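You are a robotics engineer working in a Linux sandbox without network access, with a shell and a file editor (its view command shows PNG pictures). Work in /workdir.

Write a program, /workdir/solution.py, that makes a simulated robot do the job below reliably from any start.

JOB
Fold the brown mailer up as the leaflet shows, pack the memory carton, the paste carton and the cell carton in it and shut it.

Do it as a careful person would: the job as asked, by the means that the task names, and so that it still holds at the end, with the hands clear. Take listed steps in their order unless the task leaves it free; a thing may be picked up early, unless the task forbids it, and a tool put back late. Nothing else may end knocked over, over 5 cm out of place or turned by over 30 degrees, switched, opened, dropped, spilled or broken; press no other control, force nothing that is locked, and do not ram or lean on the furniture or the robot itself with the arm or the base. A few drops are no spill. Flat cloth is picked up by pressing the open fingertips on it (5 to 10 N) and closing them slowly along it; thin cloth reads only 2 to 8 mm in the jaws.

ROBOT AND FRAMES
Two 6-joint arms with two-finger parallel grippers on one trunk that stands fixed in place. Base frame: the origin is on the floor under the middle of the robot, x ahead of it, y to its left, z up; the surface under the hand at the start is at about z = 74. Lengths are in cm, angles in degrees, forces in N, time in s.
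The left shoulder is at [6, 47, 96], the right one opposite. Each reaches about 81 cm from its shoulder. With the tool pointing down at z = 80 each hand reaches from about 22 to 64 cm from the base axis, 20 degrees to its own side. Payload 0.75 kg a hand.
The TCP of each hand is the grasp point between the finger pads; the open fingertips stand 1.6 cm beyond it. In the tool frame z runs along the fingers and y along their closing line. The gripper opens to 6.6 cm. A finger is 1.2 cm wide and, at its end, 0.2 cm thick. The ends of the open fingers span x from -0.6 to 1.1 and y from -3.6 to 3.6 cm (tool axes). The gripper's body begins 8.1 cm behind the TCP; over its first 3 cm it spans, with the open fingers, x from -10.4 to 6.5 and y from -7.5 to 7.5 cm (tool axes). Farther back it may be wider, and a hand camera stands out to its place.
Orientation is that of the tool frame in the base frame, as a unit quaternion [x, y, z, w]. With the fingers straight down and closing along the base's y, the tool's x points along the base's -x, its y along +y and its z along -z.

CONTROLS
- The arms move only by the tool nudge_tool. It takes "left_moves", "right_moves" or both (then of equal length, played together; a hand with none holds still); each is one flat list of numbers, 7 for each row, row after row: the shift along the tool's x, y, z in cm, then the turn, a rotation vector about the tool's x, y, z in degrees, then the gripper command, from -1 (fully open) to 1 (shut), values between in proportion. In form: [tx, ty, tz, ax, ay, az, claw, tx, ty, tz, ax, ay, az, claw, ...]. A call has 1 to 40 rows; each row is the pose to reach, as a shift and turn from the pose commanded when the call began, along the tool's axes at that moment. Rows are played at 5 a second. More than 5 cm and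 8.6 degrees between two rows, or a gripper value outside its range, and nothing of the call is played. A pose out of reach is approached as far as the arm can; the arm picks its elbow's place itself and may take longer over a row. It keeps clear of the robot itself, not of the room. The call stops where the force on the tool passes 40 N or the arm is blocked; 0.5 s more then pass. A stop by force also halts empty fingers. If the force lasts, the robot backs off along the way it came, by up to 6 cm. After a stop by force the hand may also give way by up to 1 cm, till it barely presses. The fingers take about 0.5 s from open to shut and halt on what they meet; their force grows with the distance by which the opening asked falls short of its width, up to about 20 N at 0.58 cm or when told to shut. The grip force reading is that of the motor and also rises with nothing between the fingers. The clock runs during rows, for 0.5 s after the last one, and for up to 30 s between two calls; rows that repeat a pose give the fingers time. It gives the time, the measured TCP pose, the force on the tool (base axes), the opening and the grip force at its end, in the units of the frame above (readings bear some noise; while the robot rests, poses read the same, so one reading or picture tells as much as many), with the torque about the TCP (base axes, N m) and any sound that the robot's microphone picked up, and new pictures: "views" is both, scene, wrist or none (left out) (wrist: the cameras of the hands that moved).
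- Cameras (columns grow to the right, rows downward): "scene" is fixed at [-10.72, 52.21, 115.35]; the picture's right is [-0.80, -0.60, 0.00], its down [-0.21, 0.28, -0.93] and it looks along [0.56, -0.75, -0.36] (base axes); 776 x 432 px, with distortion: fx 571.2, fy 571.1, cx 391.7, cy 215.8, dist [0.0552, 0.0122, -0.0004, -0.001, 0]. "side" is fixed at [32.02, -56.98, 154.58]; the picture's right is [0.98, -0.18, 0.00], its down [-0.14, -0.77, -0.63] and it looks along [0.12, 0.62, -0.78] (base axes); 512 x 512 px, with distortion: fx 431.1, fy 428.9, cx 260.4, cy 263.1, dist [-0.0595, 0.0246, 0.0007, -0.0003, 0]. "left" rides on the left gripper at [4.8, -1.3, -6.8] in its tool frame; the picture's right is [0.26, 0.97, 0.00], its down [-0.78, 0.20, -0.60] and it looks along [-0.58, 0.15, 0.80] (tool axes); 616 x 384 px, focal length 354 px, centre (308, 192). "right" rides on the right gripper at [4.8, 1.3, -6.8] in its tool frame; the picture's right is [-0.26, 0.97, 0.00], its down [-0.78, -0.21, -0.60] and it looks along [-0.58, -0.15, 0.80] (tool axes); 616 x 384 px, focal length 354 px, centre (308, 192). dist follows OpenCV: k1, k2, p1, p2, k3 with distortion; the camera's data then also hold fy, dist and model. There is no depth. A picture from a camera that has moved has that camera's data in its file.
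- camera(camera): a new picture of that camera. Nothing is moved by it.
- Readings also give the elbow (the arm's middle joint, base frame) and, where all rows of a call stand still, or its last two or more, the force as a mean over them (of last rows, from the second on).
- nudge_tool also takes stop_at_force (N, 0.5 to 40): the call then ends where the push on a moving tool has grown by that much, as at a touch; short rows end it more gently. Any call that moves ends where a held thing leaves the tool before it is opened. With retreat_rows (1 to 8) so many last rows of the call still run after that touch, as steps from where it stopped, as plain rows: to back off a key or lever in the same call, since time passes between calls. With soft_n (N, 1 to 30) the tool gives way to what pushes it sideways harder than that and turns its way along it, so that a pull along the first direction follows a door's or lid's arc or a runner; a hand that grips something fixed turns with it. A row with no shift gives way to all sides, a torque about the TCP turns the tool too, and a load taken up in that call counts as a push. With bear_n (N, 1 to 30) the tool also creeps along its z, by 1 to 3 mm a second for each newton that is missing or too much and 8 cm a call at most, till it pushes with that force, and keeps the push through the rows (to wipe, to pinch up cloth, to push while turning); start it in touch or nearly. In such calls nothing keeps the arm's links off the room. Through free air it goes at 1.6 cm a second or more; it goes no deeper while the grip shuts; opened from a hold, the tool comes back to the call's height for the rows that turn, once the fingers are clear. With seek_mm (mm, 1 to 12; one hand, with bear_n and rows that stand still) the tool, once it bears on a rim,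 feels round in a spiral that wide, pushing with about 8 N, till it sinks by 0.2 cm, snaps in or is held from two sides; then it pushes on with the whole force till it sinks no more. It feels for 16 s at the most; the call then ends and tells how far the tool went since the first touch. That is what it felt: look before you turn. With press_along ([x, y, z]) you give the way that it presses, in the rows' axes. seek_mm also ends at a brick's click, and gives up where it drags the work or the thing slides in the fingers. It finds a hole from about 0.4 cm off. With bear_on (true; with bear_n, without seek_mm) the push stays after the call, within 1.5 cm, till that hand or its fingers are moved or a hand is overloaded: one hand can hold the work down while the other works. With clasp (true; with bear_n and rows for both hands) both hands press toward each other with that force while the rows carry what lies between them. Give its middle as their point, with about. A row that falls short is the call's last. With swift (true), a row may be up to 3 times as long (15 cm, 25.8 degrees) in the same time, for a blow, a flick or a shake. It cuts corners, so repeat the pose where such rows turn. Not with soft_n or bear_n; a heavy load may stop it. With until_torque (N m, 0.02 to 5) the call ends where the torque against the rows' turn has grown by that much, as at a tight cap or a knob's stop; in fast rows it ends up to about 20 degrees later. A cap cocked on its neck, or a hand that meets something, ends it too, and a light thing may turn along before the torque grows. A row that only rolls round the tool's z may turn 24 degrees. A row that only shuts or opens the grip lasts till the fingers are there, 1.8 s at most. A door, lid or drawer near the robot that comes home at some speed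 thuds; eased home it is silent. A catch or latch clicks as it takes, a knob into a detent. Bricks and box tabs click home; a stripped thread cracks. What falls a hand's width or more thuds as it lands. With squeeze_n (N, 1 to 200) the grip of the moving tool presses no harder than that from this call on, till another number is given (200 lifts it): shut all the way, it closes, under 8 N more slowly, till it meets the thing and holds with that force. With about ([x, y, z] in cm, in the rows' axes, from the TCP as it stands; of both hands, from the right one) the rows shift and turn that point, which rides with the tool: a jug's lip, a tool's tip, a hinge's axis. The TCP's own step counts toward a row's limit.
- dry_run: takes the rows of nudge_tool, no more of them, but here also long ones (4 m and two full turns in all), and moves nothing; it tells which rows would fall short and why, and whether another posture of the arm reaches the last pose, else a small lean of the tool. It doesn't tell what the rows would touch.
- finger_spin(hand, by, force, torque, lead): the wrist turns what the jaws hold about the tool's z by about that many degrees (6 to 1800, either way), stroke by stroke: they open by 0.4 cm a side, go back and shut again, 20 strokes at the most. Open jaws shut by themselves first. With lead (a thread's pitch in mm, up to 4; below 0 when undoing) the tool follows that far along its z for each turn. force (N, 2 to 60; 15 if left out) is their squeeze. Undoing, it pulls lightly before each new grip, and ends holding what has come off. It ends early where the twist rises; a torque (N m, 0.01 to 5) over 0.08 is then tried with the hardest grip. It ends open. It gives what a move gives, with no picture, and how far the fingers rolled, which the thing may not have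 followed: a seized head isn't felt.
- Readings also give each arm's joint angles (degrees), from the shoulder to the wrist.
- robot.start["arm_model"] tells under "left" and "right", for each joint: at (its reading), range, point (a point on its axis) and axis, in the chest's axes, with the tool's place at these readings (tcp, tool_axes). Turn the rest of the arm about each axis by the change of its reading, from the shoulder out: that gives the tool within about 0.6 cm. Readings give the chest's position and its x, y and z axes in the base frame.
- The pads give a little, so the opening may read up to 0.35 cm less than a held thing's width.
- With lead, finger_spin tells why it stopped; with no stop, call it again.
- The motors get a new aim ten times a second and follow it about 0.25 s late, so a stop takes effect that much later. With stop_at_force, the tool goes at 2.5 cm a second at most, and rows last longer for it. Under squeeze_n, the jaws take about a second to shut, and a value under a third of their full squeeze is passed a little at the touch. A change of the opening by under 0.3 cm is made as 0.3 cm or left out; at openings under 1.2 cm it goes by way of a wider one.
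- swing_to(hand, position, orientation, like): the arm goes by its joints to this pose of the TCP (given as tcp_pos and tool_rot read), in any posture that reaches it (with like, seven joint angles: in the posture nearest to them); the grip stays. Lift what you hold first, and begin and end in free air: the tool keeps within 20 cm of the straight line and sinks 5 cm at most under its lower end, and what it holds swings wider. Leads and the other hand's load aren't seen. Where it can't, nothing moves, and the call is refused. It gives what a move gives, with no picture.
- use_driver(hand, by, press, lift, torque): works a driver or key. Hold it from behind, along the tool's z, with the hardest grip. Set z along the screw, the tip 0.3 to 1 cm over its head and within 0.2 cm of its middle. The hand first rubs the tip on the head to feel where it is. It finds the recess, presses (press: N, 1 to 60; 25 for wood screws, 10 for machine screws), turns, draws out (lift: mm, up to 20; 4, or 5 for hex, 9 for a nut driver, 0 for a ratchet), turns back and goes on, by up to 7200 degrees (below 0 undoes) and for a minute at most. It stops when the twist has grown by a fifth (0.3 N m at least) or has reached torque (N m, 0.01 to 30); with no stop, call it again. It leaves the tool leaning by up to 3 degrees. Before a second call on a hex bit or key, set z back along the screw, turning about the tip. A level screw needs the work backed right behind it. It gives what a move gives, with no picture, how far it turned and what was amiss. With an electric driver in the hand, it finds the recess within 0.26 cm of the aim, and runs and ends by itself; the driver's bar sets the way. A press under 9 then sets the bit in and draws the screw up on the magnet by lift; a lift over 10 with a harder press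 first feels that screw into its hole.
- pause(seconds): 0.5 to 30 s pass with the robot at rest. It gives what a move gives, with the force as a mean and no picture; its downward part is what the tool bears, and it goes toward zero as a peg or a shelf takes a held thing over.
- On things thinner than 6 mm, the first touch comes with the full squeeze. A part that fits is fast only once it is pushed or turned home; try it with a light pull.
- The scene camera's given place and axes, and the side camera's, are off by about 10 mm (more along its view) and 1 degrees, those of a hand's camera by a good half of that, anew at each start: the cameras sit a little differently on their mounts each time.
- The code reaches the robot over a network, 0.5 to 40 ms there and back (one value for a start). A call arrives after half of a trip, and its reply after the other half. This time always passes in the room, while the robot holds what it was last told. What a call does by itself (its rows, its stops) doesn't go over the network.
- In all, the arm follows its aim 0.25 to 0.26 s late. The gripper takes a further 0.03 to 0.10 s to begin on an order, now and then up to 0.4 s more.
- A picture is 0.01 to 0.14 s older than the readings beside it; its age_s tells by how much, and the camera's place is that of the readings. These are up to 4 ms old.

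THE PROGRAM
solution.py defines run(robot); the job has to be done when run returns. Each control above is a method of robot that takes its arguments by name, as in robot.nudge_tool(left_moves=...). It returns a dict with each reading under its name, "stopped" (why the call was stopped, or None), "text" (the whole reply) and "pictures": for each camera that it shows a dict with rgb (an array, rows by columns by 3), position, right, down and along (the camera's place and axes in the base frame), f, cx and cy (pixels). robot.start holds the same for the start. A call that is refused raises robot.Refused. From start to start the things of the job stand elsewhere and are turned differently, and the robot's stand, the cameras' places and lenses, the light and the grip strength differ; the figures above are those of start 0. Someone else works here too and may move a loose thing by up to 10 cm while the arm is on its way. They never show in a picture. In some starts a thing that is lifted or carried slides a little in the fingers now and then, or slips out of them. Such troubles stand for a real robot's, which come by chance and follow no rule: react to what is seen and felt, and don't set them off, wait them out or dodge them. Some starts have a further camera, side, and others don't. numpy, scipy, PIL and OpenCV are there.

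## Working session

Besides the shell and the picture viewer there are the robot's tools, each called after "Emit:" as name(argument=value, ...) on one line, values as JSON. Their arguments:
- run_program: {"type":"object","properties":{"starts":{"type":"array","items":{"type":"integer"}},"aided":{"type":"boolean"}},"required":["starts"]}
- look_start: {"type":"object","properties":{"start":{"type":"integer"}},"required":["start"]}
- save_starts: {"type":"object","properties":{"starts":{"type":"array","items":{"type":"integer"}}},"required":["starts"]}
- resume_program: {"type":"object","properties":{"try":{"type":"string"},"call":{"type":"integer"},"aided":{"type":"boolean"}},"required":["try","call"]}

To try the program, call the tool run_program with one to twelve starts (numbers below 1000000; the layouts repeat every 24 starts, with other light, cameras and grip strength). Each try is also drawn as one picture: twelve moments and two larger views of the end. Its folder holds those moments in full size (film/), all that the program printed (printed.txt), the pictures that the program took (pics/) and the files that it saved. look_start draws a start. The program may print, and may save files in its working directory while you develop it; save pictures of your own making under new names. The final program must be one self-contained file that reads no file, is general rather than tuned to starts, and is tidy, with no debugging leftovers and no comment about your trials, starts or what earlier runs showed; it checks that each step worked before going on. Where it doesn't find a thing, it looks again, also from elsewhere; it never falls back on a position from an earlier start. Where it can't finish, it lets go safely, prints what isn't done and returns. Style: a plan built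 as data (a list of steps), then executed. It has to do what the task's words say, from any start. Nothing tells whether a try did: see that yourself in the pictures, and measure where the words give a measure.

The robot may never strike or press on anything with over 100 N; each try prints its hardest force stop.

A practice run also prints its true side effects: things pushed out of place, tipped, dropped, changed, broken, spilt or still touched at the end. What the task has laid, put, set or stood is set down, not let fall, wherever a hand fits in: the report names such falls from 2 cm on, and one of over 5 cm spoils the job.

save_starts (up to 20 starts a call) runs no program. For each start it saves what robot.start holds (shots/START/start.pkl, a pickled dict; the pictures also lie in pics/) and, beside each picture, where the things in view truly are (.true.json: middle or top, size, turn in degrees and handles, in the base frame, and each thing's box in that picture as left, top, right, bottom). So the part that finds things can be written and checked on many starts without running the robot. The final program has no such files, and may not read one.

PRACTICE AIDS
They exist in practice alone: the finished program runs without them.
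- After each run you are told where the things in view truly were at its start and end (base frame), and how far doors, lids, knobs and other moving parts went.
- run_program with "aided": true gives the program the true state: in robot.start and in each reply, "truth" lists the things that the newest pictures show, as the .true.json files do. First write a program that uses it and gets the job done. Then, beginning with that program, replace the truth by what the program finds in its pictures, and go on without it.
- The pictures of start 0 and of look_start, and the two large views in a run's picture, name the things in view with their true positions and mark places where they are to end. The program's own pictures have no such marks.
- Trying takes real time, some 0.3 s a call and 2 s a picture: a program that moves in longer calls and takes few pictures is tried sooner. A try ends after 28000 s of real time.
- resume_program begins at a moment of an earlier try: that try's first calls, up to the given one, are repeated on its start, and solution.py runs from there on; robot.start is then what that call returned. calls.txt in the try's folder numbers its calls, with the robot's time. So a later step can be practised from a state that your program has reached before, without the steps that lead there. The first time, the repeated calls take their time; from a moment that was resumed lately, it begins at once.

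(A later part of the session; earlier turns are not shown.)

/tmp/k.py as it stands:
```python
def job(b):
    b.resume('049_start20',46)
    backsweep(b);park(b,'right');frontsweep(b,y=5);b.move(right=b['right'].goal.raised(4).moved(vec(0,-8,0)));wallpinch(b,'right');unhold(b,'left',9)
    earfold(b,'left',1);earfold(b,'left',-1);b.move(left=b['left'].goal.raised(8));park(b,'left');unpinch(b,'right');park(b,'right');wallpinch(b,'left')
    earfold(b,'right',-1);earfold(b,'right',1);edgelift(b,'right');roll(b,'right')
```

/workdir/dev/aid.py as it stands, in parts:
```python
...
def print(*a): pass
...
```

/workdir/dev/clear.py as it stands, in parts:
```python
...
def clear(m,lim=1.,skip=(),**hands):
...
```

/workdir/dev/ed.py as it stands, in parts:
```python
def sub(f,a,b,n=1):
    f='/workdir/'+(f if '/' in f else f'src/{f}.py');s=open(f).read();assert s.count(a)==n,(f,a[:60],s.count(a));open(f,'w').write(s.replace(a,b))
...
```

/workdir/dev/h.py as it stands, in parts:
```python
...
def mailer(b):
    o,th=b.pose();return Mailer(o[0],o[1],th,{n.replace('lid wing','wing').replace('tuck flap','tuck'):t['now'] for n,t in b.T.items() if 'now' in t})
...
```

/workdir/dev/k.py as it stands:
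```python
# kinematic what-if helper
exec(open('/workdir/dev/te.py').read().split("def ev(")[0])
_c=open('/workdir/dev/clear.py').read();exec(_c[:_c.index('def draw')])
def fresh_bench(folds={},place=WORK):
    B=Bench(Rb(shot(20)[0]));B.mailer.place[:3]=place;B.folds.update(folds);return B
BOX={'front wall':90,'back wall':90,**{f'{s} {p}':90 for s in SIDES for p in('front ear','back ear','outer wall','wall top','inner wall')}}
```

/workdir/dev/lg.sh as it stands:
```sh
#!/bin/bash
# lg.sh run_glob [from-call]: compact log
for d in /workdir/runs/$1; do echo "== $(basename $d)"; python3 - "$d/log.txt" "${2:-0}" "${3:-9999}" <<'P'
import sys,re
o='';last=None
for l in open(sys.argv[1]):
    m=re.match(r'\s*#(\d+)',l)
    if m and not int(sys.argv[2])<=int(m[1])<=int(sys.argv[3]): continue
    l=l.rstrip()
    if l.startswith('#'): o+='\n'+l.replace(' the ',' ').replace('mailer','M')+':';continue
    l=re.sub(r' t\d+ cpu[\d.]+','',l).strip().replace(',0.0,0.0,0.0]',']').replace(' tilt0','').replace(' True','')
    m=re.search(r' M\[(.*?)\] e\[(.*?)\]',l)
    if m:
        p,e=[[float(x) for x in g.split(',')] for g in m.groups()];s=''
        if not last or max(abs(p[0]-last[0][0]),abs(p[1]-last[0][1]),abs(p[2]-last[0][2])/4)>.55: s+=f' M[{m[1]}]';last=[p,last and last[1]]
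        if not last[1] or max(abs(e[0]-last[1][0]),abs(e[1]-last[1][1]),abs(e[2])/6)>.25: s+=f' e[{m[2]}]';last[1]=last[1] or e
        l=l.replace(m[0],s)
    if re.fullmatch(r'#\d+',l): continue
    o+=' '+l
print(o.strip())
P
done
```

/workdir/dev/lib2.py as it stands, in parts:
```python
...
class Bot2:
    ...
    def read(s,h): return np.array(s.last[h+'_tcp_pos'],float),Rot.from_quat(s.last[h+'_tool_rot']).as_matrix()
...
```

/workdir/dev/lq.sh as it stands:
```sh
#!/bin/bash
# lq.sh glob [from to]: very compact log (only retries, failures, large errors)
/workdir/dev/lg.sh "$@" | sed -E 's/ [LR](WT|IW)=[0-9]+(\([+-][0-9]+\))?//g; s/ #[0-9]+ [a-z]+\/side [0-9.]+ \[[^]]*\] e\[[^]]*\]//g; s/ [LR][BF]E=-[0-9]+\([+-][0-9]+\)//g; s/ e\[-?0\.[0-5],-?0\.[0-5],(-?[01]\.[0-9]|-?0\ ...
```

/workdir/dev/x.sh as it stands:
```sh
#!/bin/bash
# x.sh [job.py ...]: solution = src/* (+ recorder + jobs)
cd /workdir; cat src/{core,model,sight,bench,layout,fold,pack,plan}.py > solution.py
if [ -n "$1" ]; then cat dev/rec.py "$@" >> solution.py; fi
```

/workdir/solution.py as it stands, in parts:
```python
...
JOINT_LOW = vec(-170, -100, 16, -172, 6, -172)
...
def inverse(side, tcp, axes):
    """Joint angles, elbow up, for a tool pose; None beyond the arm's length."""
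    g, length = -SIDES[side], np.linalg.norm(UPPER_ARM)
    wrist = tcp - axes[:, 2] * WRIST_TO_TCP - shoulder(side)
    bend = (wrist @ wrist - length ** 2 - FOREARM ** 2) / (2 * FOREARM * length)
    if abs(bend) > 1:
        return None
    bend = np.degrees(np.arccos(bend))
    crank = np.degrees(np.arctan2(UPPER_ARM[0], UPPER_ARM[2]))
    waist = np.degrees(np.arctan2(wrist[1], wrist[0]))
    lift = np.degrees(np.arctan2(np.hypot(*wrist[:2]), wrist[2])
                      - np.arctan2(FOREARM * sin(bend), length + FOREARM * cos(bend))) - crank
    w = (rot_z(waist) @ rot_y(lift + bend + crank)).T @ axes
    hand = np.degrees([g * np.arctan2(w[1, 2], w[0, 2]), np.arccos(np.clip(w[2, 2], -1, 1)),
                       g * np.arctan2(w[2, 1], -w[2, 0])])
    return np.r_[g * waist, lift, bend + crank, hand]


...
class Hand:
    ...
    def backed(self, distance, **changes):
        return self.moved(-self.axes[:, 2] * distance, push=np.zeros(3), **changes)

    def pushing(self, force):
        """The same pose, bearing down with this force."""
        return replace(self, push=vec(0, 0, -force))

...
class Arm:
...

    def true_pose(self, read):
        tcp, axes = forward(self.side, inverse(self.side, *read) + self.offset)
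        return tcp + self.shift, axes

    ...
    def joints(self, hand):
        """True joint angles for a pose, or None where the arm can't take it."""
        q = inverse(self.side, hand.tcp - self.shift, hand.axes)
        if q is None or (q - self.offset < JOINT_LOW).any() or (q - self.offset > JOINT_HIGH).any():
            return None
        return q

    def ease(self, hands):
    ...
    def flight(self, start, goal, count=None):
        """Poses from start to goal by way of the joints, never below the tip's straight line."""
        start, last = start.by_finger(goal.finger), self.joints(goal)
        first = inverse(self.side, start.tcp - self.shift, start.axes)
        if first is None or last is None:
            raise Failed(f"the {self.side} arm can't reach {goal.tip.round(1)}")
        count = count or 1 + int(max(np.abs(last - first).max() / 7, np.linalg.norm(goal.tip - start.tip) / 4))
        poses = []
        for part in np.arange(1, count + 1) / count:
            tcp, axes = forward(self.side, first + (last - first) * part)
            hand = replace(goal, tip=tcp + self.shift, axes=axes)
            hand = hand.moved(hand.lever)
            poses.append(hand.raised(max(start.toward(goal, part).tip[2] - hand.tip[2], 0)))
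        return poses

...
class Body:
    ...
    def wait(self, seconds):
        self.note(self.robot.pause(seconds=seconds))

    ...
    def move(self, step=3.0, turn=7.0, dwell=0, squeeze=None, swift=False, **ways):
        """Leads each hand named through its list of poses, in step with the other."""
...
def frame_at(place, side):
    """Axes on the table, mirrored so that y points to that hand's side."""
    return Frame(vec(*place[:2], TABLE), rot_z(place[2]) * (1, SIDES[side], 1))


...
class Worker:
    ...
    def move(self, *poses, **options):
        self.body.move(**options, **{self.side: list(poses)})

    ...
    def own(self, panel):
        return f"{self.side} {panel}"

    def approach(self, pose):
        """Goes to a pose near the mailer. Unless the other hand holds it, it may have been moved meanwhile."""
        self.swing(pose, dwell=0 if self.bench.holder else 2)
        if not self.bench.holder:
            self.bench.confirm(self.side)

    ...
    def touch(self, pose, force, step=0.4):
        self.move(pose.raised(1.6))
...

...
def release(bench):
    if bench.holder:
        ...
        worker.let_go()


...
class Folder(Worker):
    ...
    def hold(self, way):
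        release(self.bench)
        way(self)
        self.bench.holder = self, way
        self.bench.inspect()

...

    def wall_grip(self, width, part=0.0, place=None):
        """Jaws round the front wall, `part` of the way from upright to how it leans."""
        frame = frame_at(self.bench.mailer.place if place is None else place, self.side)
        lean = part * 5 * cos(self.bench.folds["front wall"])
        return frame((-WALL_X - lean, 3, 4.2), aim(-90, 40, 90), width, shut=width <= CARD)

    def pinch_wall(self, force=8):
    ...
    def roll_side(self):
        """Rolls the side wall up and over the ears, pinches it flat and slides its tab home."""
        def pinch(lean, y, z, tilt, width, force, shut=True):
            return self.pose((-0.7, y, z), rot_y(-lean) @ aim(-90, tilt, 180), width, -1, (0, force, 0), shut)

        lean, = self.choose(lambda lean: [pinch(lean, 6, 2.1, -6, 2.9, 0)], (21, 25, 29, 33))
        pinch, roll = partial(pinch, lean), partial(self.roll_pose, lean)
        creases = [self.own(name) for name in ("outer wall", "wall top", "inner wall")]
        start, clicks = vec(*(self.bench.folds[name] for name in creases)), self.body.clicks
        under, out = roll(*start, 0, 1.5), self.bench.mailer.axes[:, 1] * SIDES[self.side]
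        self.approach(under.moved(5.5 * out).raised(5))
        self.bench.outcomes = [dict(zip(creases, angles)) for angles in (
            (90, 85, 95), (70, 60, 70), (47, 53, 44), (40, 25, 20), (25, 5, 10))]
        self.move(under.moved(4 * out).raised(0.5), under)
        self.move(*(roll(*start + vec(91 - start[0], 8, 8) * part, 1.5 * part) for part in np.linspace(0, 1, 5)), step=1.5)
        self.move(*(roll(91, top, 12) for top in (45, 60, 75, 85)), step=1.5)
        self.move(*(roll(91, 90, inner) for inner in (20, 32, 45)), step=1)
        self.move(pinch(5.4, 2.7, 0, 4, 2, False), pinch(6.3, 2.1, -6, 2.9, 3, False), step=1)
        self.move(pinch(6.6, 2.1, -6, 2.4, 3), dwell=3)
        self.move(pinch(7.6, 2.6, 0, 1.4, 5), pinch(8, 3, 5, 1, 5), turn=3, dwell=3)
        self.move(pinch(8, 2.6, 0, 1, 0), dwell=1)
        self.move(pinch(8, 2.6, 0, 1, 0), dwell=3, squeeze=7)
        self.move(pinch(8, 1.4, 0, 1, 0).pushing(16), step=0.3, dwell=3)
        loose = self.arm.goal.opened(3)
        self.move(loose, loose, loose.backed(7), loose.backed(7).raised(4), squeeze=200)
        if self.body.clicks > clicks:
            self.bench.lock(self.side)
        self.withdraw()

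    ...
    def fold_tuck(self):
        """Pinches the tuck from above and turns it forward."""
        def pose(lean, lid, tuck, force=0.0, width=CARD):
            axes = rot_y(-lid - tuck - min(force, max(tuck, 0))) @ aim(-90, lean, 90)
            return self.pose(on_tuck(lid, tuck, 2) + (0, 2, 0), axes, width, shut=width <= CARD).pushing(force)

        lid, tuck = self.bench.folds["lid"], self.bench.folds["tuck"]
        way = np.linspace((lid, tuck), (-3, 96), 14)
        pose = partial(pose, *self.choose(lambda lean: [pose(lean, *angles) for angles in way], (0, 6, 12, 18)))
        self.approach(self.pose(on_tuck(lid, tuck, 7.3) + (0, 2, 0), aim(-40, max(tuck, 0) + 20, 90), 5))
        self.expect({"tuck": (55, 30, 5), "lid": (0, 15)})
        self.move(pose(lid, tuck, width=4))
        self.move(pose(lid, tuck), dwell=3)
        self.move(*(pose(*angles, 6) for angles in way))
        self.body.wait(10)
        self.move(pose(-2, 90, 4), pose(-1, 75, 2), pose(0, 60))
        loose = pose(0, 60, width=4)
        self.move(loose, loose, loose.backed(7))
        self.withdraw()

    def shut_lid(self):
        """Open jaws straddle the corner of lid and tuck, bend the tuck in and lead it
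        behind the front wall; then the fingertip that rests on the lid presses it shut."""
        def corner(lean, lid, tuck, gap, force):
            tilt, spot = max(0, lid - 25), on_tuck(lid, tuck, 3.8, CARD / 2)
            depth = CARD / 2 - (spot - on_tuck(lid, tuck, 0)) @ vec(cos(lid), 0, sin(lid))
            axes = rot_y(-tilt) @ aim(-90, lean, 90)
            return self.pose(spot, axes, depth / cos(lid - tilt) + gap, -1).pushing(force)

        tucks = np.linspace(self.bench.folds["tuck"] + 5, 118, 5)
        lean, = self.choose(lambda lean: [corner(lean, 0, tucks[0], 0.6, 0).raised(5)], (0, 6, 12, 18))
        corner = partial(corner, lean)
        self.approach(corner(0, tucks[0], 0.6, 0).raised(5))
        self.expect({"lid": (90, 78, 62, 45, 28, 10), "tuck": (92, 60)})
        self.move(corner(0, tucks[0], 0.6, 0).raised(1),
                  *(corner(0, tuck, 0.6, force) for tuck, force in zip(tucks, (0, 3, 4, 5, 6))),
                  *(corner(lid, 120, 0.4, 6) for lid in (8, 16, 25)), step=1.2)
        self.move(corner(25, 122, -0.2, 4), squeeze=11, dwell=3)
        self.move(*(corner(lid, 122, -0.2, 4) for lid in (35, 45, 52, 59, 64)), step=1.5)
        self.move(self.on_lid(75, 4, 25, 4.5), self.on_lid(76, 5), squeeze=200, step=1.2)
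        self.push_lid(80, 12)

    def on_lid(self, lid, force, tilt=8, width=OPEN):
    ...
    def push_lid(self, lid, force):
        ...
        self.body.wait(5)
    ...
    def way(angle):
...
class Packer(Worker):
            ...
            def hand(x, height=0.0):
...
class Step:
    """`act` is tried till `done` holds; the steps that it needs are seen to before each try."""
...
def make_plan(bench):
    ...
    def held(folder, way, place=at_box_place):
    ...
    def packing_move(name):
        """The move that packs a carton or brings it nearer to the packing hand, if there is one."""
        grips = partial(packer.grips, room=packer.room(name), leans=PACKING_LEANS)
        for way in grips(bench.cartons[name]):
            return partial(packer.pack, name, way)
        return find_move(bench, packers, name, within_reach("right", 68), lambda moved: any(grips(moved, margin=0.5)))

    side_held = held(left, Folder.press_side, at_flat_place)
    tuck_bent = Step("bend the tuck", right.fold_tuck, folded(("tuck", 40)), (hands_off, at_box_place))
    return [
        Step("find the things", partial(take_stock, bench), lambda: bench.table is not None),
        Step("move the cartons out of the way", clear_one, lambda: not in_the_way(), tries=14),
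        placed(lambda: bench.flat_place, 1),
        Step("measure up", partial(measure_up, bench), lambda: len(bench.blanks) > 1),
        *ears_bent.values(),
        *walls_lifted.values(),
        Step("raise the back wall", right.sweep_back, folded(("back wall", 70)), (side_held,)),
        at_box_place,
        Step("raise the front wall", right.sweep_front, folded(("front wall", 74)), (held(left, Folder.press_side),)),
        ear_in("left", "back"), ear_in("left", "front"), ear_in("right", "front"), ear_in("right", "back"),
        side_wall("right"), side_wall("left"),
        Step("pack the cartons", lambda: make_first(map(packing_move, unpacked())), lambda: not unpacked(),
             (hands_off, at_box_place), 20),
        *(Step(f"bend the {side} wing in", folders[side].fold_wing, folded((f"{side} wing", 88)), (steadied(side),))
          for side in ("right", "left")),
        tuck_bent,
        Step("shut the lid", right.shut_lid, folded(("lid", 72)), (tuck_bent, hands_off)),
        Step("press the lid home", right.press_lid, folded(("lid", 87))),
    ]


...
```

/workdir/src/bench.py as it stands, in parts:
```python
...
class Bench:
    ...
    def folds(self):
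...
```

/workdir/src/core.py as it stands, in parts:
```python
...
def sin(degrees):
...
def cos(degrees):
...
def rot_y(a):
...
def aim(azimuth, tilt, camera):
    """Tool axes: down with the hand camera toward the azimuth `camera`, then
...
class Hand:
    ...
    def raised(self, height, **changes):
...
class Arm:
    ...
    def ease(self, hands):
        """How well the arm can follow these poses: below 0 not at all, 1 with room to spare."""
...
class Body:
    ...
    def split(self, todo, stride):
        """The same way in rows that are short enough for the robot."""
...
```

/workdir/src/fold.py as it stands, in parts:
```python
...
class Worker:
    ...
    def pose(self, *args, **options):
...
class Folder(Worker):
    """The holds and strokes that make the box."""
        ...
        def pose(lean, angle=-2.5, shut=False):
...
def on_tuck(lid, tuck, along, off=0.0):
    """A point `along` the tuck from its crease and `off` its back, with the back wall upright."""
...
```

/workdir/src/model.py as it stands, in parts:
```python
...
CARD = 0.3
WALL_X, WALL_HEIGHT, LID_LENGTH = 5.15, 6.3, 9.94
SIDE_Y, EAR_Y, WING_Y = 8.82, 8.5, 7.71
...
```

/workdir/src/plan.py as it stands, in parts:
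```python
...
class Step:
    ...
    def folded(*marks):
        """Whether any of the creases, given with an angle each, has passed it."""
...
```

```bash
cd /workdir; export OMP_NUM_THREADS=1; sed -n 40,60p dev/clear.py; cat > /tmp/a.py <<'E'
exec(open('/workdir/dev/k.py').read())
B=fresh_bench({**BOX,'left wing':0,'right wing':96});L,R=Folder(B,'left'),Folder(B,'right')
def wing(F,angle,gap=.55,radius=4.3):
    azimuth = np.interp(angle, (20, 110), (-90, -70))
    tip = WALL_X - radius * sin(angle) + gap * cos(angle), WING_Y + radius * cos(angle) + 0.4 * sin(angle), 11.6
    return F.pose(tip, aim(azimuth, 75, azimuth - 90))
for Y,lean in((3,40),(-1,25),(0,20),(1,15),(-2,30),(2,8)):
    h=R.pose((-WALL_X,Y,4.2),aim(-90,lean,90),.3);hl=L.pose((-WALL_X,Y,4.2),aim(-90,lean,90),.3)
    print(Y,lean,'ease R %.2f L %.2f'%(R.arm.ease([h,h.raised(9)]),L.arm.ease([hl,hl.raised(9)])))
    for a in(0,90,158):
        print('   ',a,clear(B.mailer.folded({'left wing':a}),1.5,('front wall','left wing'),right=h,left=wing(L,a)))
print('tophold')
B.folds['left wing']=96
for cam in(90,-90):
  for lean in(20,30,40,50):
    h=L.pose((-.3,8.6,6.6),aim(-90,lean,cam),6)
    print(cam,lean,'ease %.2f'%L.arm.ease([h,h.raised(6)]))
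    for lid,tuck in((0,0),(0,50),(-3,96)):
        r=R.pose(on_tuck(lid,tuck,2)+(0,2,0),rot_y(-lid-tuck-6)@aim(-90,0,90),.3)
        print('   tuck',tuck,clear(B.mailer.folded({'lid':lid,'tuck':tuck}),2,('tuck','left wall top','left outer wall','left inner wall'),right=r,left=h))
    for lid in(0,45,64,76):
        tuck=120;tilt, spot = max(0, lid - 25)*(lid<70)+8*(lid>70), on_tuck(lid, tuck, 3.8, CARD / 2)
        r=R.pose(spot,rot_y(-tilt)@aim(-90,0,90),4,-1)
        print('   lid',lid,[c for c in clear(B.mailer.folded({'lid':lid,'tuck':tuck}),2,('tuck','lid','left wall top','left outer wall','left inner wall'),right=r,left=h).split(', ') if c[:1]!='r'])
E
python3 /tmp/a.py 2>&1 | cut -c1-200
```

```text
        from scipy.spatial import cKDTree
        for k,P in G['left'].items():
            for j,Q_ in G['right'].items():
                d=cKDTree(P).query(Q_)[0].min()
                if d<2.5: out.append((d,'l'+k,'r'+j))
    return ' '.join(f'{a}/{b}:{d:.1f}' for d,a,b in sorted(out)[:6])
def draw(m,views=((200,30),(270,10),(180,89)),size=330,span=46,label='',**hands):
    ims=[]
    for az,el in views:
        f=-(heading(az+m.turn)*cos(el)+vec(0,0,sin(el)));r=unit(np.cross(f,[0,0,1]));d=np.cross(f,r);c=m.origin+vec(0,0,8);im=np.full((size,size,3),255,np.uint8)
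        pr=lambda P:(np.c_[(P-c)@r,(P-c)@d]*size/span+size/2).astype(np.int32);it=[]
        for n in PANELS:
            P=m.outline(n);sh=.6+.4*abs(m.frame(n)[0][:,2]@unit(vec(.3,.5,.8)));it.append((((P-c)@f).mean(),pr(P),(90*sh,160*sh,220*sh)))
        for s,h in hands.items():
            g=gparts(s,h)
            for k in'+-': g['fin'+k]=np.vstack([g['fin'+k],g.pop('tip'+k)])
            for k,P in g.items(): it.append((((P-c)@f).mean(),cv2.convexHull(pr(P))[:,0],(200,120,90) if s=='left' else (110,170,110)))
        for _,p,col in sorted(it,key=lambda t:-t[0]):
            o=im.copy();cv2.fillPoly(o,[p],col);im=cv2.addWeighted(o,.7,im,.3,0);cv2.polylines(im,[p],True,(0,0,0))
        cv2.putText(im,label,(3,14),0,.45,(0,0,200));ims.append(im)
    return np.hstack(ims)
3 40 ease R 1.00 L 1.00
    0 rrail/right wing:-0.9 rfin-/FW:-0.0 rfin+/FW:-0.0 rbody/right wing:1.4
    90 rrail/right wing:-0.9 rfin-/FW:-0.0 rfin+/FW:-0.0 rbody/right wing:1.4
    158 rrail/right wing:-0.9 rfin-/FW:-0.0 rfin+/FW:-0.0 rbody/right wing:1.4
-1 25 ease R 1.00 L 1.00
    0 rfin-/FW:-0.0 rfin+/FW:-0.0 rrail/right wing:0.7 rbody/right wing:1.4
    90 rfin-/FW:-0.0 rfin+/FW:-0.0 rrail/right wing:0.7 rbody/right wing:1.4
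    158 rfin-/FW:-0.0 rfin+/FW:-0.0 rrail/right wing:0.7 rbody/right wing:1.4
0 20 ease R 1.00 L 1.00
    0 rfin-/FW:-0.0 rfin+/FW:-0.0 rrail/right wing:0.5 rbody/right wing:1.4
    90 rfin-/FW:-0.0 rfin+/FW:-0.0 rrail/right wing:0.5 rbody/right wing:1.4
    158 rfin-/FW:-0.0 rfin+/FW:-0.0 rrail/right wing:0.5 rbody/right wing:1.4
1 15 ease R 1.00 L 0.71
    0 rfin-/FW:-0.0 rfin+/FW:-0.0 rrail/right wing:0.6 rbody/right wing:1.4
    90 rfin-/FW:-0.0 rfin+/FW:-0.0 rrail/right wing:0.6 rbody/right wing:1.4
    158 rfin-/FW:-0.0 rfin+/FW:-0.0 rrail/right wing:0.6 rbody/right wing:1.4
-2 30 ease R 1.00 L 1.00
    0 rfin-/FW:-0.0 rfin+/FW:-0.0 rrail/right wing:0.9 rbody/right wing:1.4
    90 rfin-/FW:-0.0 rfin+/FW:-0.0 rrail/right wing:0.9 rbody/right wing:1.4
    158 rfin-/FW:-0.0 rfin+/FW:-0.0 rrail/right wing:0.9 rbody/right wing:1.4
2 8 ease R 1.00 L -9.00
    0 rfin-/FW:0.0 rfin+/FW:0.0 rrail/right wing:1.0
    90 rfin-/FW:0.0 rfin+/FW:0.0 rrail/right wing:1.0
    158 rfin-/FW:0.0 rfin+/FW:0.0 rrail/right wing:1.0 lcube/rmount:1.7
tophold
90 20 ease 1.00
   tuck 0 rfin-/tuck:-0.4 lfin+/L:0.1 lfin+/left wing:0.1 rfin+/tuck:0.3 lrail/L:1.1 lrail/left wing:1.5
   tuck 50 rfin-/tuck:-0.4 lfin+/L:0.1 lfin+/left wing:0.1 rfin+/tuck:0.3 lmount/tuck:0.9 lmount/rfin+:1.0
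   tuck 96 rfin-/tuck:-0.4 lfin+/left wing:0.1 lfin+/L:0.2 rfin+/tuck:0.3 rrail/FW:0.9 lrail/L:1.1
   lid 0 ['lfin+/L:0.1 lfin+/left wing:0.1 lmount/rfin+:0.2 lbody/rmount:0.7 lmount/rbody:0.7 lmount/rrail:0.8']
   lid 45 ['lmount/rrail:0.2 lmount/rmount:0.5 lmount/rbody:0.5 lbody/rmount:0.5 lmount/rfin-:0.7 larm/rmount:2.5']
   lid 64 ['ltip+/left wing:0.3 lmount/rrail:0.3 lrail/rmount:1.2']
   lid 76 []
90 30 ease 1.00
   tuck 0 rfin-/tuck:-0.4 rfin+/tuck:0.3
   tuck 50 rfin-/tuck:-0.4 rfin+/tuck:0.3 lmount/rmount:2.4
   tuck 96 rfin-/tuck:-0.4 rfin+/tuck:0.3 rrail/FW:0.9 lrail/rmount:1.9
   lid 0 ['lmount/rmount:1.6 lmount/rbody:1.7 lmount/rfin+:1.8 lmount/rrail:2.1']
   lid 45 ['lmount/rmount:0.3 lmount/rbody:1.3 lmount/rrail:1.9 lbody/rmount:2.1']
   lid 64 ['lrail/rmount:1.2 lmount/rrail:2.2']
   lid 76 []
90 40 ease 1.00
   tuck 0 rfin-/tuck:-0.4 rfin+/tuck:0.3 ltip-/LFE:0.3 ltip+/LBE:0.3
   tuck 50 rfin-/tuck:-0.4 rfin+/tuck:0.3 ltip-/LFE:0.3 ltip+/LBE:0.3 lmount/rmount:2.4
   tuck 96 rfin-/tuck:-0.4 rfin+/tuck:0.3 ltip-/LFE:0.3 ltip+/LBE:0.3 rrail/FW:0.9
   lid 0 ['ltip-/LFE:0.3 ltip+/LBE:0.3 lmount/rmount:1.5']
   lid 45 ['ltip-/LFE:0.3 lmount/rmount:0.3 ltip+/LBE:0.3']
   lid 64 ['ltip-/LFE:0.3 ltip+/LBE:0.3']
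   lid 76 []
90 50 ease 1.00
   tuck 0 rfin-/tuck:-0.4 ltip-/LFE:0.2 rfin+/tuck:0.3 ltip+/LBE:0.3
   tuck 50 rfin-/tuck:-0.4 ltip-/LFE:0.2 rfin+/tuck:0.3 ltip+/LBE:0.3
   tuck 96 rfin-/tuck:-0.4 ltip-/LFE:0.2 rfin+/tuck:0.3 ltip+/LBE:0.3 rrail/FW:0.9
   lid 0 ['ltip-/LFE:0.2 ltip+/LBE:0.3']
   lid 45 ['ltip-/LFE:0.2 ltip+/LBE:0.3 lmount/rmount:0.6']
   lid 64 ['ltip-/LFE:0.2 ltip+/LBE:0.3']
   lid 76 []
-90 20 ease 1.00
   tuck 0 rfin-/tuck:-0.4 rfin+/tuck:0.3 lcube/left wing:0.9 lrail/L:1.6 lcube/L:1.8 lcube/tuck:1.8
   tuck 50 lcube/tuck:-1.3 rfin-/tuck:-0.4 rfin+/tuck:0.3 lcube/left wing:0.9 lrail/L:1.6 lbody/tuck:1.8
   tuck 96 rfin-/tuck:-0.4 lcube/tuck:-0.3 rfin+/tuck:0.3 rrail/FW:0.9 lcube/left wing:0.9 lrail/rmount:1.4
   lid 0 ['lcube/tuck:0.6 lcube/left wing:0.9 lbody/rmount:1.3 lrail/L:1.6 lcube/L:1.8 lrail/left wing:1.8']
   lid 45 ['lbody/rmount:0.1']
   lid 64 ['lrail/rmount:1.1']
   lid 76 []
-90 30 ease 1.00
   tuck 0 rfin-/tuck:-0.4 rfin+/tuck:0.3 lcube/left wing:1.5 lcube/tuck:1.8 lcube/L:1.9
   tuck 50 rfin-/tuck:-0.4 rfin+/tuck:0.3 lcube/tuck:0.8 lcube/left wing:1.5 lcube/L:1.9
   tuck 96 rfin-/tuck:-0.4 rfin+/tuck:0.3 lcube/tuck:0.6 rrail/FW:0.9 lcube/left wing:1.5 lrail/rmount:2.2
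   lid 0 ['lcube/tuck:1.3 lcube/left wing:1.5 lcube/L:1.9']
   lid 45 ['']
   lid 64 ['lrail/rmount:1.7']
   lid 76 []
-90 40 ease 1.00
   tuck 0 rfin-/tuck:-0.4 rfin+/tuck:0.3 ltip+/LFE:0.3 ltip-/LBE:0.3
   tuck 50 rfin-/tuck:-0.4 rfin+/tuck:0.3 ltip+/LFE:0.3 ltip-/LBE:0.3
   tuck 96 rfin-/tuck:-0.4 rfin+/tuck:0.3 ltip+/LFE:0.3 ltip-/LBE:0.3 rrail/FW:0.9
   lid 0 ['ltip+/LFE:0.3 ltip-/LBE:0.3']
   lid 45 ['ltip+/LFE:0.3 ltip-/LBE:0.3']
   lid 64 ['ltip+/LFE:0.3 ltip-/LBE:0.3']
   lid 76 []
-90 50 ease 1.00
   tuck 0 rfin-/tuck:-0.4 ltip+/LFE:0.2 rfin+/tuck:0.3 ltip-/LBE:0.3
   tuck 50 rfin-/tuck:-0.4 ltip+/LFE:0.2 rfin+/tuck:0.3 ltip-/LBE:0.3
   tuck 96 rfin-/tuck:-0.4 ltip+/LFE:0.2 rfin+/tuck:0.3 ltip-/LBE:0.3 rrail/FW:0.9
   lid 0 ['ltip+/LFE:0.2 ltip-/LBE:0.3']
   lid 45 ['ltip+/LFE:0.2 ltip-/LBE:0.3']
   lid 64 ['ltip+/LFE:0.2 ltip-/LBE:0.3']
   lid 76 []
```

```bash
cd /workdir; cat dev/ed.py
cat > /tmp/e.py <<'E'
exec(open('/workdir/dev/ed.py').read())
sub('fold','''        """Jaws round the front wall, `part` of the way from upright to how it leans."""
        frame = frame_at(self.bench.mailer.place if place is None else place, self.side)
        lean = part * 5 * cos(self.bench.folds["front wall"])
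        return frame((-WALL_X - lean, 3, 4.2), aim(-90, 40, 90), width, shut=width <= CARD)
''','''        """Jaws round the front wall, `part` of the way from upright to how it leans; between the wings once they are bent."""
        frame = frame_at(self.bench.mailer.place if place is None else place, self.side)
        lean = part * 5 * cos(self.bench.folds["front wall"])
        y, tilt = (-2, 25) if self.bench.folds[self.own("wing")] > 45 else (3, 40)
        return frame((-WALL_X - lean, y, 4.2), aim(-90, tilt, 90), width, shut=width <= CARD)
''')
sub('fold','''    def wall_grip(self''','''    def press_rim(self):
        """Bears on the side wall's top with both fingertips, beside the lid's way."""
        def pose(y, z=6.9):
            return self.pose((-0.7, y, z), aim(-90, 40, -90), 5.8)

        self.approach(pose(12, 12))
        self.touch(pose(8.35), 13)
        self.move(pose(8.05).pushing(13), dwell=1)

    def wall_grip(self''')
sub('fold','''        self.move(*(pose(*angles, 6) for angles in way))
        self.body.wait(10)
        self.move(pose(-2, 90, 4), pose(-1, 75, 2), pose(0, 60))''','''        self.move(*(pose(*angles, 4) for angles in way))
        self.body.wait(10)
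        self.move(pose(-2, 90, 3), pose(-1, 75, 2), pose(0, 60))''')
sub('fold','''        self.push_lid(80, 12)
''','''        release(self.bench)
        self.push_lid(80, 12)
''')
sub('fold','''        self.move(loose, loose, loose.backed(7), loose.backed(7).raised(4), squeeze=200)
        if self.body.clicks''','''        self.move(*[pinch(8, 1.4, 0, 1, 0)] * 2, loose, loose, loose.backed(7), loose.backed(7).raised(4), squeeze=200)
        if self.body.clicks''')
sub('plan','''    tuck_bent = Step("bend the tuck", right.fold_tuck, folded(("tuck", 40)), (hands_off, at_box_place))
''','''    rim_held = held(left, Folder.press_rim)
    tuck_bent = Step("bend the tuck", right.fold_tuck, folded(("tuck", 40)), (rim_held,))
''')
sub('plan','(tuck_bent, hands_off))','(tuck_bent, rim_held))')
sub('core','''    def true_pose(self, read):''','''    def true_pose(self, read):''')
sub('core','''    """Joint angles, elbow up, for a tool pose; None beyond the arm's length."""''','''    """Joint angles, elbow up, for a tool pose; beyond the arm's length, with the elbow straight."""''')
sub('core','''    if abs(bend) > 1:
        return None
    bend = np.degrees(np.arccos(bend))
''','''    bend = np.degrees(np.arccos(np.clip(bend, -1, 1)))
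''')
sub('core','''        if q is None or (q - self.offset < JOINT_LOW)''','''        if (q - self.offset < JOINT_LOW)''')
sub('core','''            q = inverse(self.side, hand.tcp - self.shift, hand.axes)
            if q is None:
                return -9.0
            q, tcp = q - self.offset, hand.tcp
''','''            tcp = hand.tcp
            q = inverse(self.side, tcp - self.shift, hand.axes) - self.offset
            if q[2] < JOINT_LOW[2]:
                return -9.0
''')
sub('core','if first is None or last is None:','if last is None:')
E
python3 /tmp/e.py; grep -n "inverse(" src/*.py; cat > /tmp/cfg.py <<'E'
RESUME=('067_start96',555)
E
dev/x.sh /tmp/cfg.py dev/aid.py; python3 -c "import ast;ast.parse(open('solution.py').read())"
```

```text
def sub(f,a,b,n=1):
    f='/workdir/'+(f if '/' in f else f'src/{f}.py');s=open(f).read();assert s.count(a)==n,(f,a[:60],s.count(a));open(f,'w').write(s.replace(a,b))
def cut(f,a,z,b):
    "replace from a up to (not including) z"
    f='/workdir/'+(f if '/' in f else f'src/{f}.py');s=open(f).read();assert s.count(a)==1,(f,a[:60],s.count(a));i=s.index(a);j=s.index(z,i+1) if z else len(s);open(f,'w').write(s[:i]+b+s[j:])
src/core.py:142:def inverse(side, tcp, axes):
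src/core.py:241:        tcp, axes = forward(self.side, inverse(self.side, *read) + self.offset)
src/core.py:251:        q = inverse(self.side, hand.tcp - self.shift, hand.axes)
src/core.py:261:            q = inverse(self.side, tcp - self.shift, hand.axes) - self.offset
src/core.py:277:        first = inverse(self.side, start.tcp - self.shift, start.axes)
src/core.py:297:        last = inverse(self.side, self.goal.tcp - self.shift, self.goal.axes)
src/sight.py:64:                joints = forward(arm.side, inverse(arm.side, *read), jacobian=True)[1]
```

Emit:
resume_program(try="067_start96", call=555, aided=true)

```text
start 96: the program ran to its end; ended at 1131 s after 62 calls; force stops 0; side effects: none; picture: runs/068_start96/film.png
truly, at the start (base frame, cm): brown mailer middle [33.9, -15.0, 74.1], turned -105.0 degrees; memory carton middle [50.4, 12.8, 74.8], turned 21.0 degrees; brown mailer inside top [34.2, -15.1, 74.3], turned -105.0 degrees; paste carton middle [37.6, 14.4, 74.9], turned -171.0 degrees; cell carton middle [57.0, -0.1, 74.8], turned 2.0 degrees; brown mailer left inner wall middle [38.8, 3.2, 74.1], turned to -0.0 degrees (shut 90.0, open 0.0); brown mailer front wall middle [25.9, -12.8, 74.1], turned to 0.0 degrees (shut 90.0, open 0.0); brown mailer left wall top middle [37.9, -0.1, 74.1], turned to -0.0 degrees (shut 90.0, open 0.0); brown mailer back wall middle [41.9, -17.2, 74.1], turned to -0.0 degrees (shut 90.0, open 0.0); brown mailer left front ear middle [28.8, -2.5, 74.1], turned to -0.0 degrees (shut 90.0, open 0.0); brown mailer left outer wall middle [37.0, -3.4, 74.1], turned to -0.0 degrees (shut 90.0, open 0.0); brown mailer right outer wall middle [30.7, -26.6, 74.1], turned to -0.0 degrees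 (shut 90.0, open 0.0); brown mailer right front ear middle [23.2, -23.2, 74.1], turned to -0.0 degrees (shut 90.0, open 0.0); brown mailer left back ear middle [44.6, -6.8, 74.1], turned to 0.0 degrees (shut 90.0, open 0.0); brown mailer right back ear middle [38.9, -27.5, 74.1], turned to 0.0 degrees (shut 90.0, open 0.0); brown mailer right wall top middle [29.8, -29.9, 74.1], turned to -0.0 degrees (shut 90.0, open 0.0)
truly, at the end (base frame, cm): brown mailer right wall top middle [40.9, -18.6, 80.5], turned to 81.4 degrees (shut 90.0, open 0.0); brown mailer left wall top middle [41.9, -1.6, 80.5], turned to 83.1 degrees (shut 90.0, open 0.0); brown mailer right outer wall middle [40.8, -19.0, 77.3], turned to 89.6 degrees (shut 90.0, open 0.0); brown mailer right inner wall middle [40.9, -18.2, 77.5], turned to 97.9 degrees (shut 90.0, open 0.0); brown mailer right lid wing middle [41.1, -17.6, 77.9], turned to 94.4 degrees (shut 90.0, open 0.0); brown mailer left outer wall middle [41.9, -1.3, 77.3], turned to 89.6 degrees (shut 90.0, open 0.0); brown mailer left inner wall middle [41.9, -2.0, 77.5], turned to 96.2 degrees (shut 90.0, open 0.0); brown mailer left lid wing middle [42.0, -2.6, 77.9], turned to 94.9 degrees (shut 90.0, open 0.0); brown mailer lid middle [41.4, -10.1, 80.2], turned to 91.5 degrees (shut 90.0, open 0.0); brown mailer front wall middle [36.2, -9.8, 77.3], turned to 89.2 degrees (shut 90.0, open 0.0); brown mailer tuck flap middle [36.5, -9.8, 77.2], turned to 88.1 degrees (shut 90.0, open 0.0); brown mailer back wall middle [46.4, -10.4, 77.3], turned to 91.2 degrees (shut 90.0, open 0.0); washing basket middle [40.0, -64.0, 75.7], turned -90.0 degrees; screen cloth middle [44.0, -66.5, 76.4], its own corners [[36.9, -57.5, 74.5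], [35.0, -64.0, 74.5], [51.7, -70.8, 77.8], [50.2, -61.3, 76.7]], 29% lying open
truly, parts that move: brown mailer left inner wall turns from 90 (shut) to 0 (open) degrees: -0 at the start, -0.1 to 111.4 on the way, 96.2 at the end; brown mailer front wall turns from 90 (shut) to 0 (open) degrees: 0 at the start, 0 to 139.9 on the way, 89.2 at the end; brown mailer left wall top turns from 90 (shut) to 0 (open) degrees: -0 at the start, -0 to 98.2 on the way, 83.1 at the end; brown mailer back wall turns from 90 (shut) to 0 (open) degrees: -0 at the start, -0.1 to 92.7 on the way, 91.2 at the end; brown mailer left front ear turns from 90 (shut) to 0 (open) degrees: -0 at the start, -6.9 to 163.5 on the way, 89.6 at the end; brown mailer left outer wall turns from 90 (shut) to 0 (open) degrees: -0 at the start, -0.2 to 90.5 on the way, 89.6 at the end; brown mailer right outer wall turns from 90 (shut) to 0 (open) degrees: -0 at the start, -0 to 90.5 on the way, 89.6 at the end; brown mailer right front ear turns from 90 (shut) to 0 (open) degrees: -0 at the start, -7.8 to 159.8 on the way, 89.4 at the end
END
```

```bash
cd /workdir; export OMP_NUM_THREADS=1; dev/lq.sh 068_start96 | cut -c1-250; python3 dev/d.py 068_start96 579 640 | cut -c1-200
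```

```text
== 068_start96
#555 hold M: #560 M[41.7,-9.6,-2.0] FW=89 BW=89 LFE=89 LOW=90 Rw=96 #567 tilt1 LBE=89 RBE=89 ROW=90
#567 bend left wing in: #577 Lw=95(+4)
#589 bend tuck: #601 L=2 T=57
#601 shut lid: #604 stopped in row 4 (right hand): the held thing left the tool; the commanded pose is now the measured one #617 L=92 T=88(+4)
#617 END:
#579 M41.8,-9.6,-2 LIW=96 FW=89 LWT=84 BW=89 LFE=90 LOW=90 ROW=90 RFE=89 LBE=89 RBE=89 RWT=82 Rw=96 RIW=98 Lw=95 |r10 w6.5 [-6.1,-18.9,19.3] [-1.8,-23.2,16.8] F[9,2,-2] 
#580 M41.8,-9.6,-2 |l19 w5.8 [-3.6,11.9,12.0] [2.2,11.9,12.0] F[-7,8,2] 
#583 M41.8,-9.6,-2 |l2 w5.8 [-3.7,8.3,8.5] [2.1,8.2,8.5] F[-8,7,2] 
#584 M41.8,-9.6,-2,t2 |l7 w5.8 [-3.7,9.1,6.4] [2.1,8.8,6.6] F[-2,2,21] 
#585 M41.8,-9.6,-2 |l2 w5.8 [-3.7,8.8,6.4] [2.1,8.6,6.6] F[-8,7,22] 
#590 M41.8,-9.7,-2 |r9 w5.0 [2.9,-1.8,23.1] [7.8,-1.9,24.4] F[-7,-7,-1] 
#591 M41.8,-9.7,-2 |r4 w4.0 [3.3,-1.8,18.5] [7.3,-1.8,18.4] F[-13,-11,-3] 
#592 M41.8,-9.7,-2 |r4 w0.2 [5.3,-1.8,18.4] F[-1,-1,2] 
#593 M41.8,-9.7,-2 T=96 |r27 w0.2 [3.3,-1.7,16.1] F[-3,-5,10] 
#594 M41.8,-9.7,-2 
#595 M41.8,-9.7,-2 L=2 T=59 |r7 w0.2 [3.2,-1.7,17.4] F[1,3,0] 
#596 M41.8,-9.7,-2 T=57 |r5 w4.0 [-3.6,-1.9,19.1] [-1.6,-1.9,22.6] F[4,9,-4] 
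#597 M41.9,-9.7,-2 |r18 w6.6 [-6.2,-18.8,19.2] [-1.8,-23.1,16.7] F[1,0,5] 
#602 M41.9,-9.7,-2 |r12 w3.9 [1.9,0.0,23.4] [5.8,0.0,23.4] F[-13,-12,-5] 
#603 M41.9,-9.7,-2 BW=91 L=18 T=123 |r15 w4.2 [-0.9,-0.3,12.2] [3.2,-0.4,12.3] F[10,10,4] 
#604 M41.8,-9.8,-2 L=22 T=127 |r4 w3.7 [-0.8,-0.3,12.1] [2.8,-0.3,12.1] F[1,0,1] stopped in row 4 (right hand): the held thing left the tool;
#605 M41.8,-9.8,-3 |l1 w5.8 [-3.7,8.9,6.3] [2.0,8.8,6.5] F[4,-2,18] |r1 w3.7 [-0.9,-0.3,12.1] [2.8,-0.3,12.1] F[5,4,0] 
#606 M41.8,-9.8,-3 L=66 T=122 |r7 w3.7 [-3.6,-0.2,6.6] [-0.7,-0.3,8.9] F[1,0,5] 
#607 M41.7,-9.8,-3 L=78 T=100 |r5 w6.6 [-8.2,0.3,7.0] [-1.7,0.3,7.7] F[-4,-8,3] 
#608 M41.7,-9.9,-3 |l9 w5.8 [-3.9,9.6,15.0] [1.8,9.7,15.0] F[0,-1,-6] 
#609 M41.7,-9.9,-3 |l21 w6.6 [-3.7,23.3,16.8] [-7.7,18.7,19.2] F[10,-8,-1] 
#610 M41.3,-10.1,-3 L=92 T=88 |r8 w6.6 [-8.5,0.4,5.4] [-1.9,0.3,6.1] F[-2,-2,18] 
#611 M41.3,-10.1,-3 Rw=94 
#612 M41.4,-10.1,-3 |r7 w6.6 [-7.4,0.5,14.6] [-0.9,0.6,15.5] F[1,3,-6] 
#613 M41.4,-10.1,-3 |r11 w6.6 [-5.3,-18.5,19.3] [-0.8,-22.7,16.8] F[8,2,0] 
```

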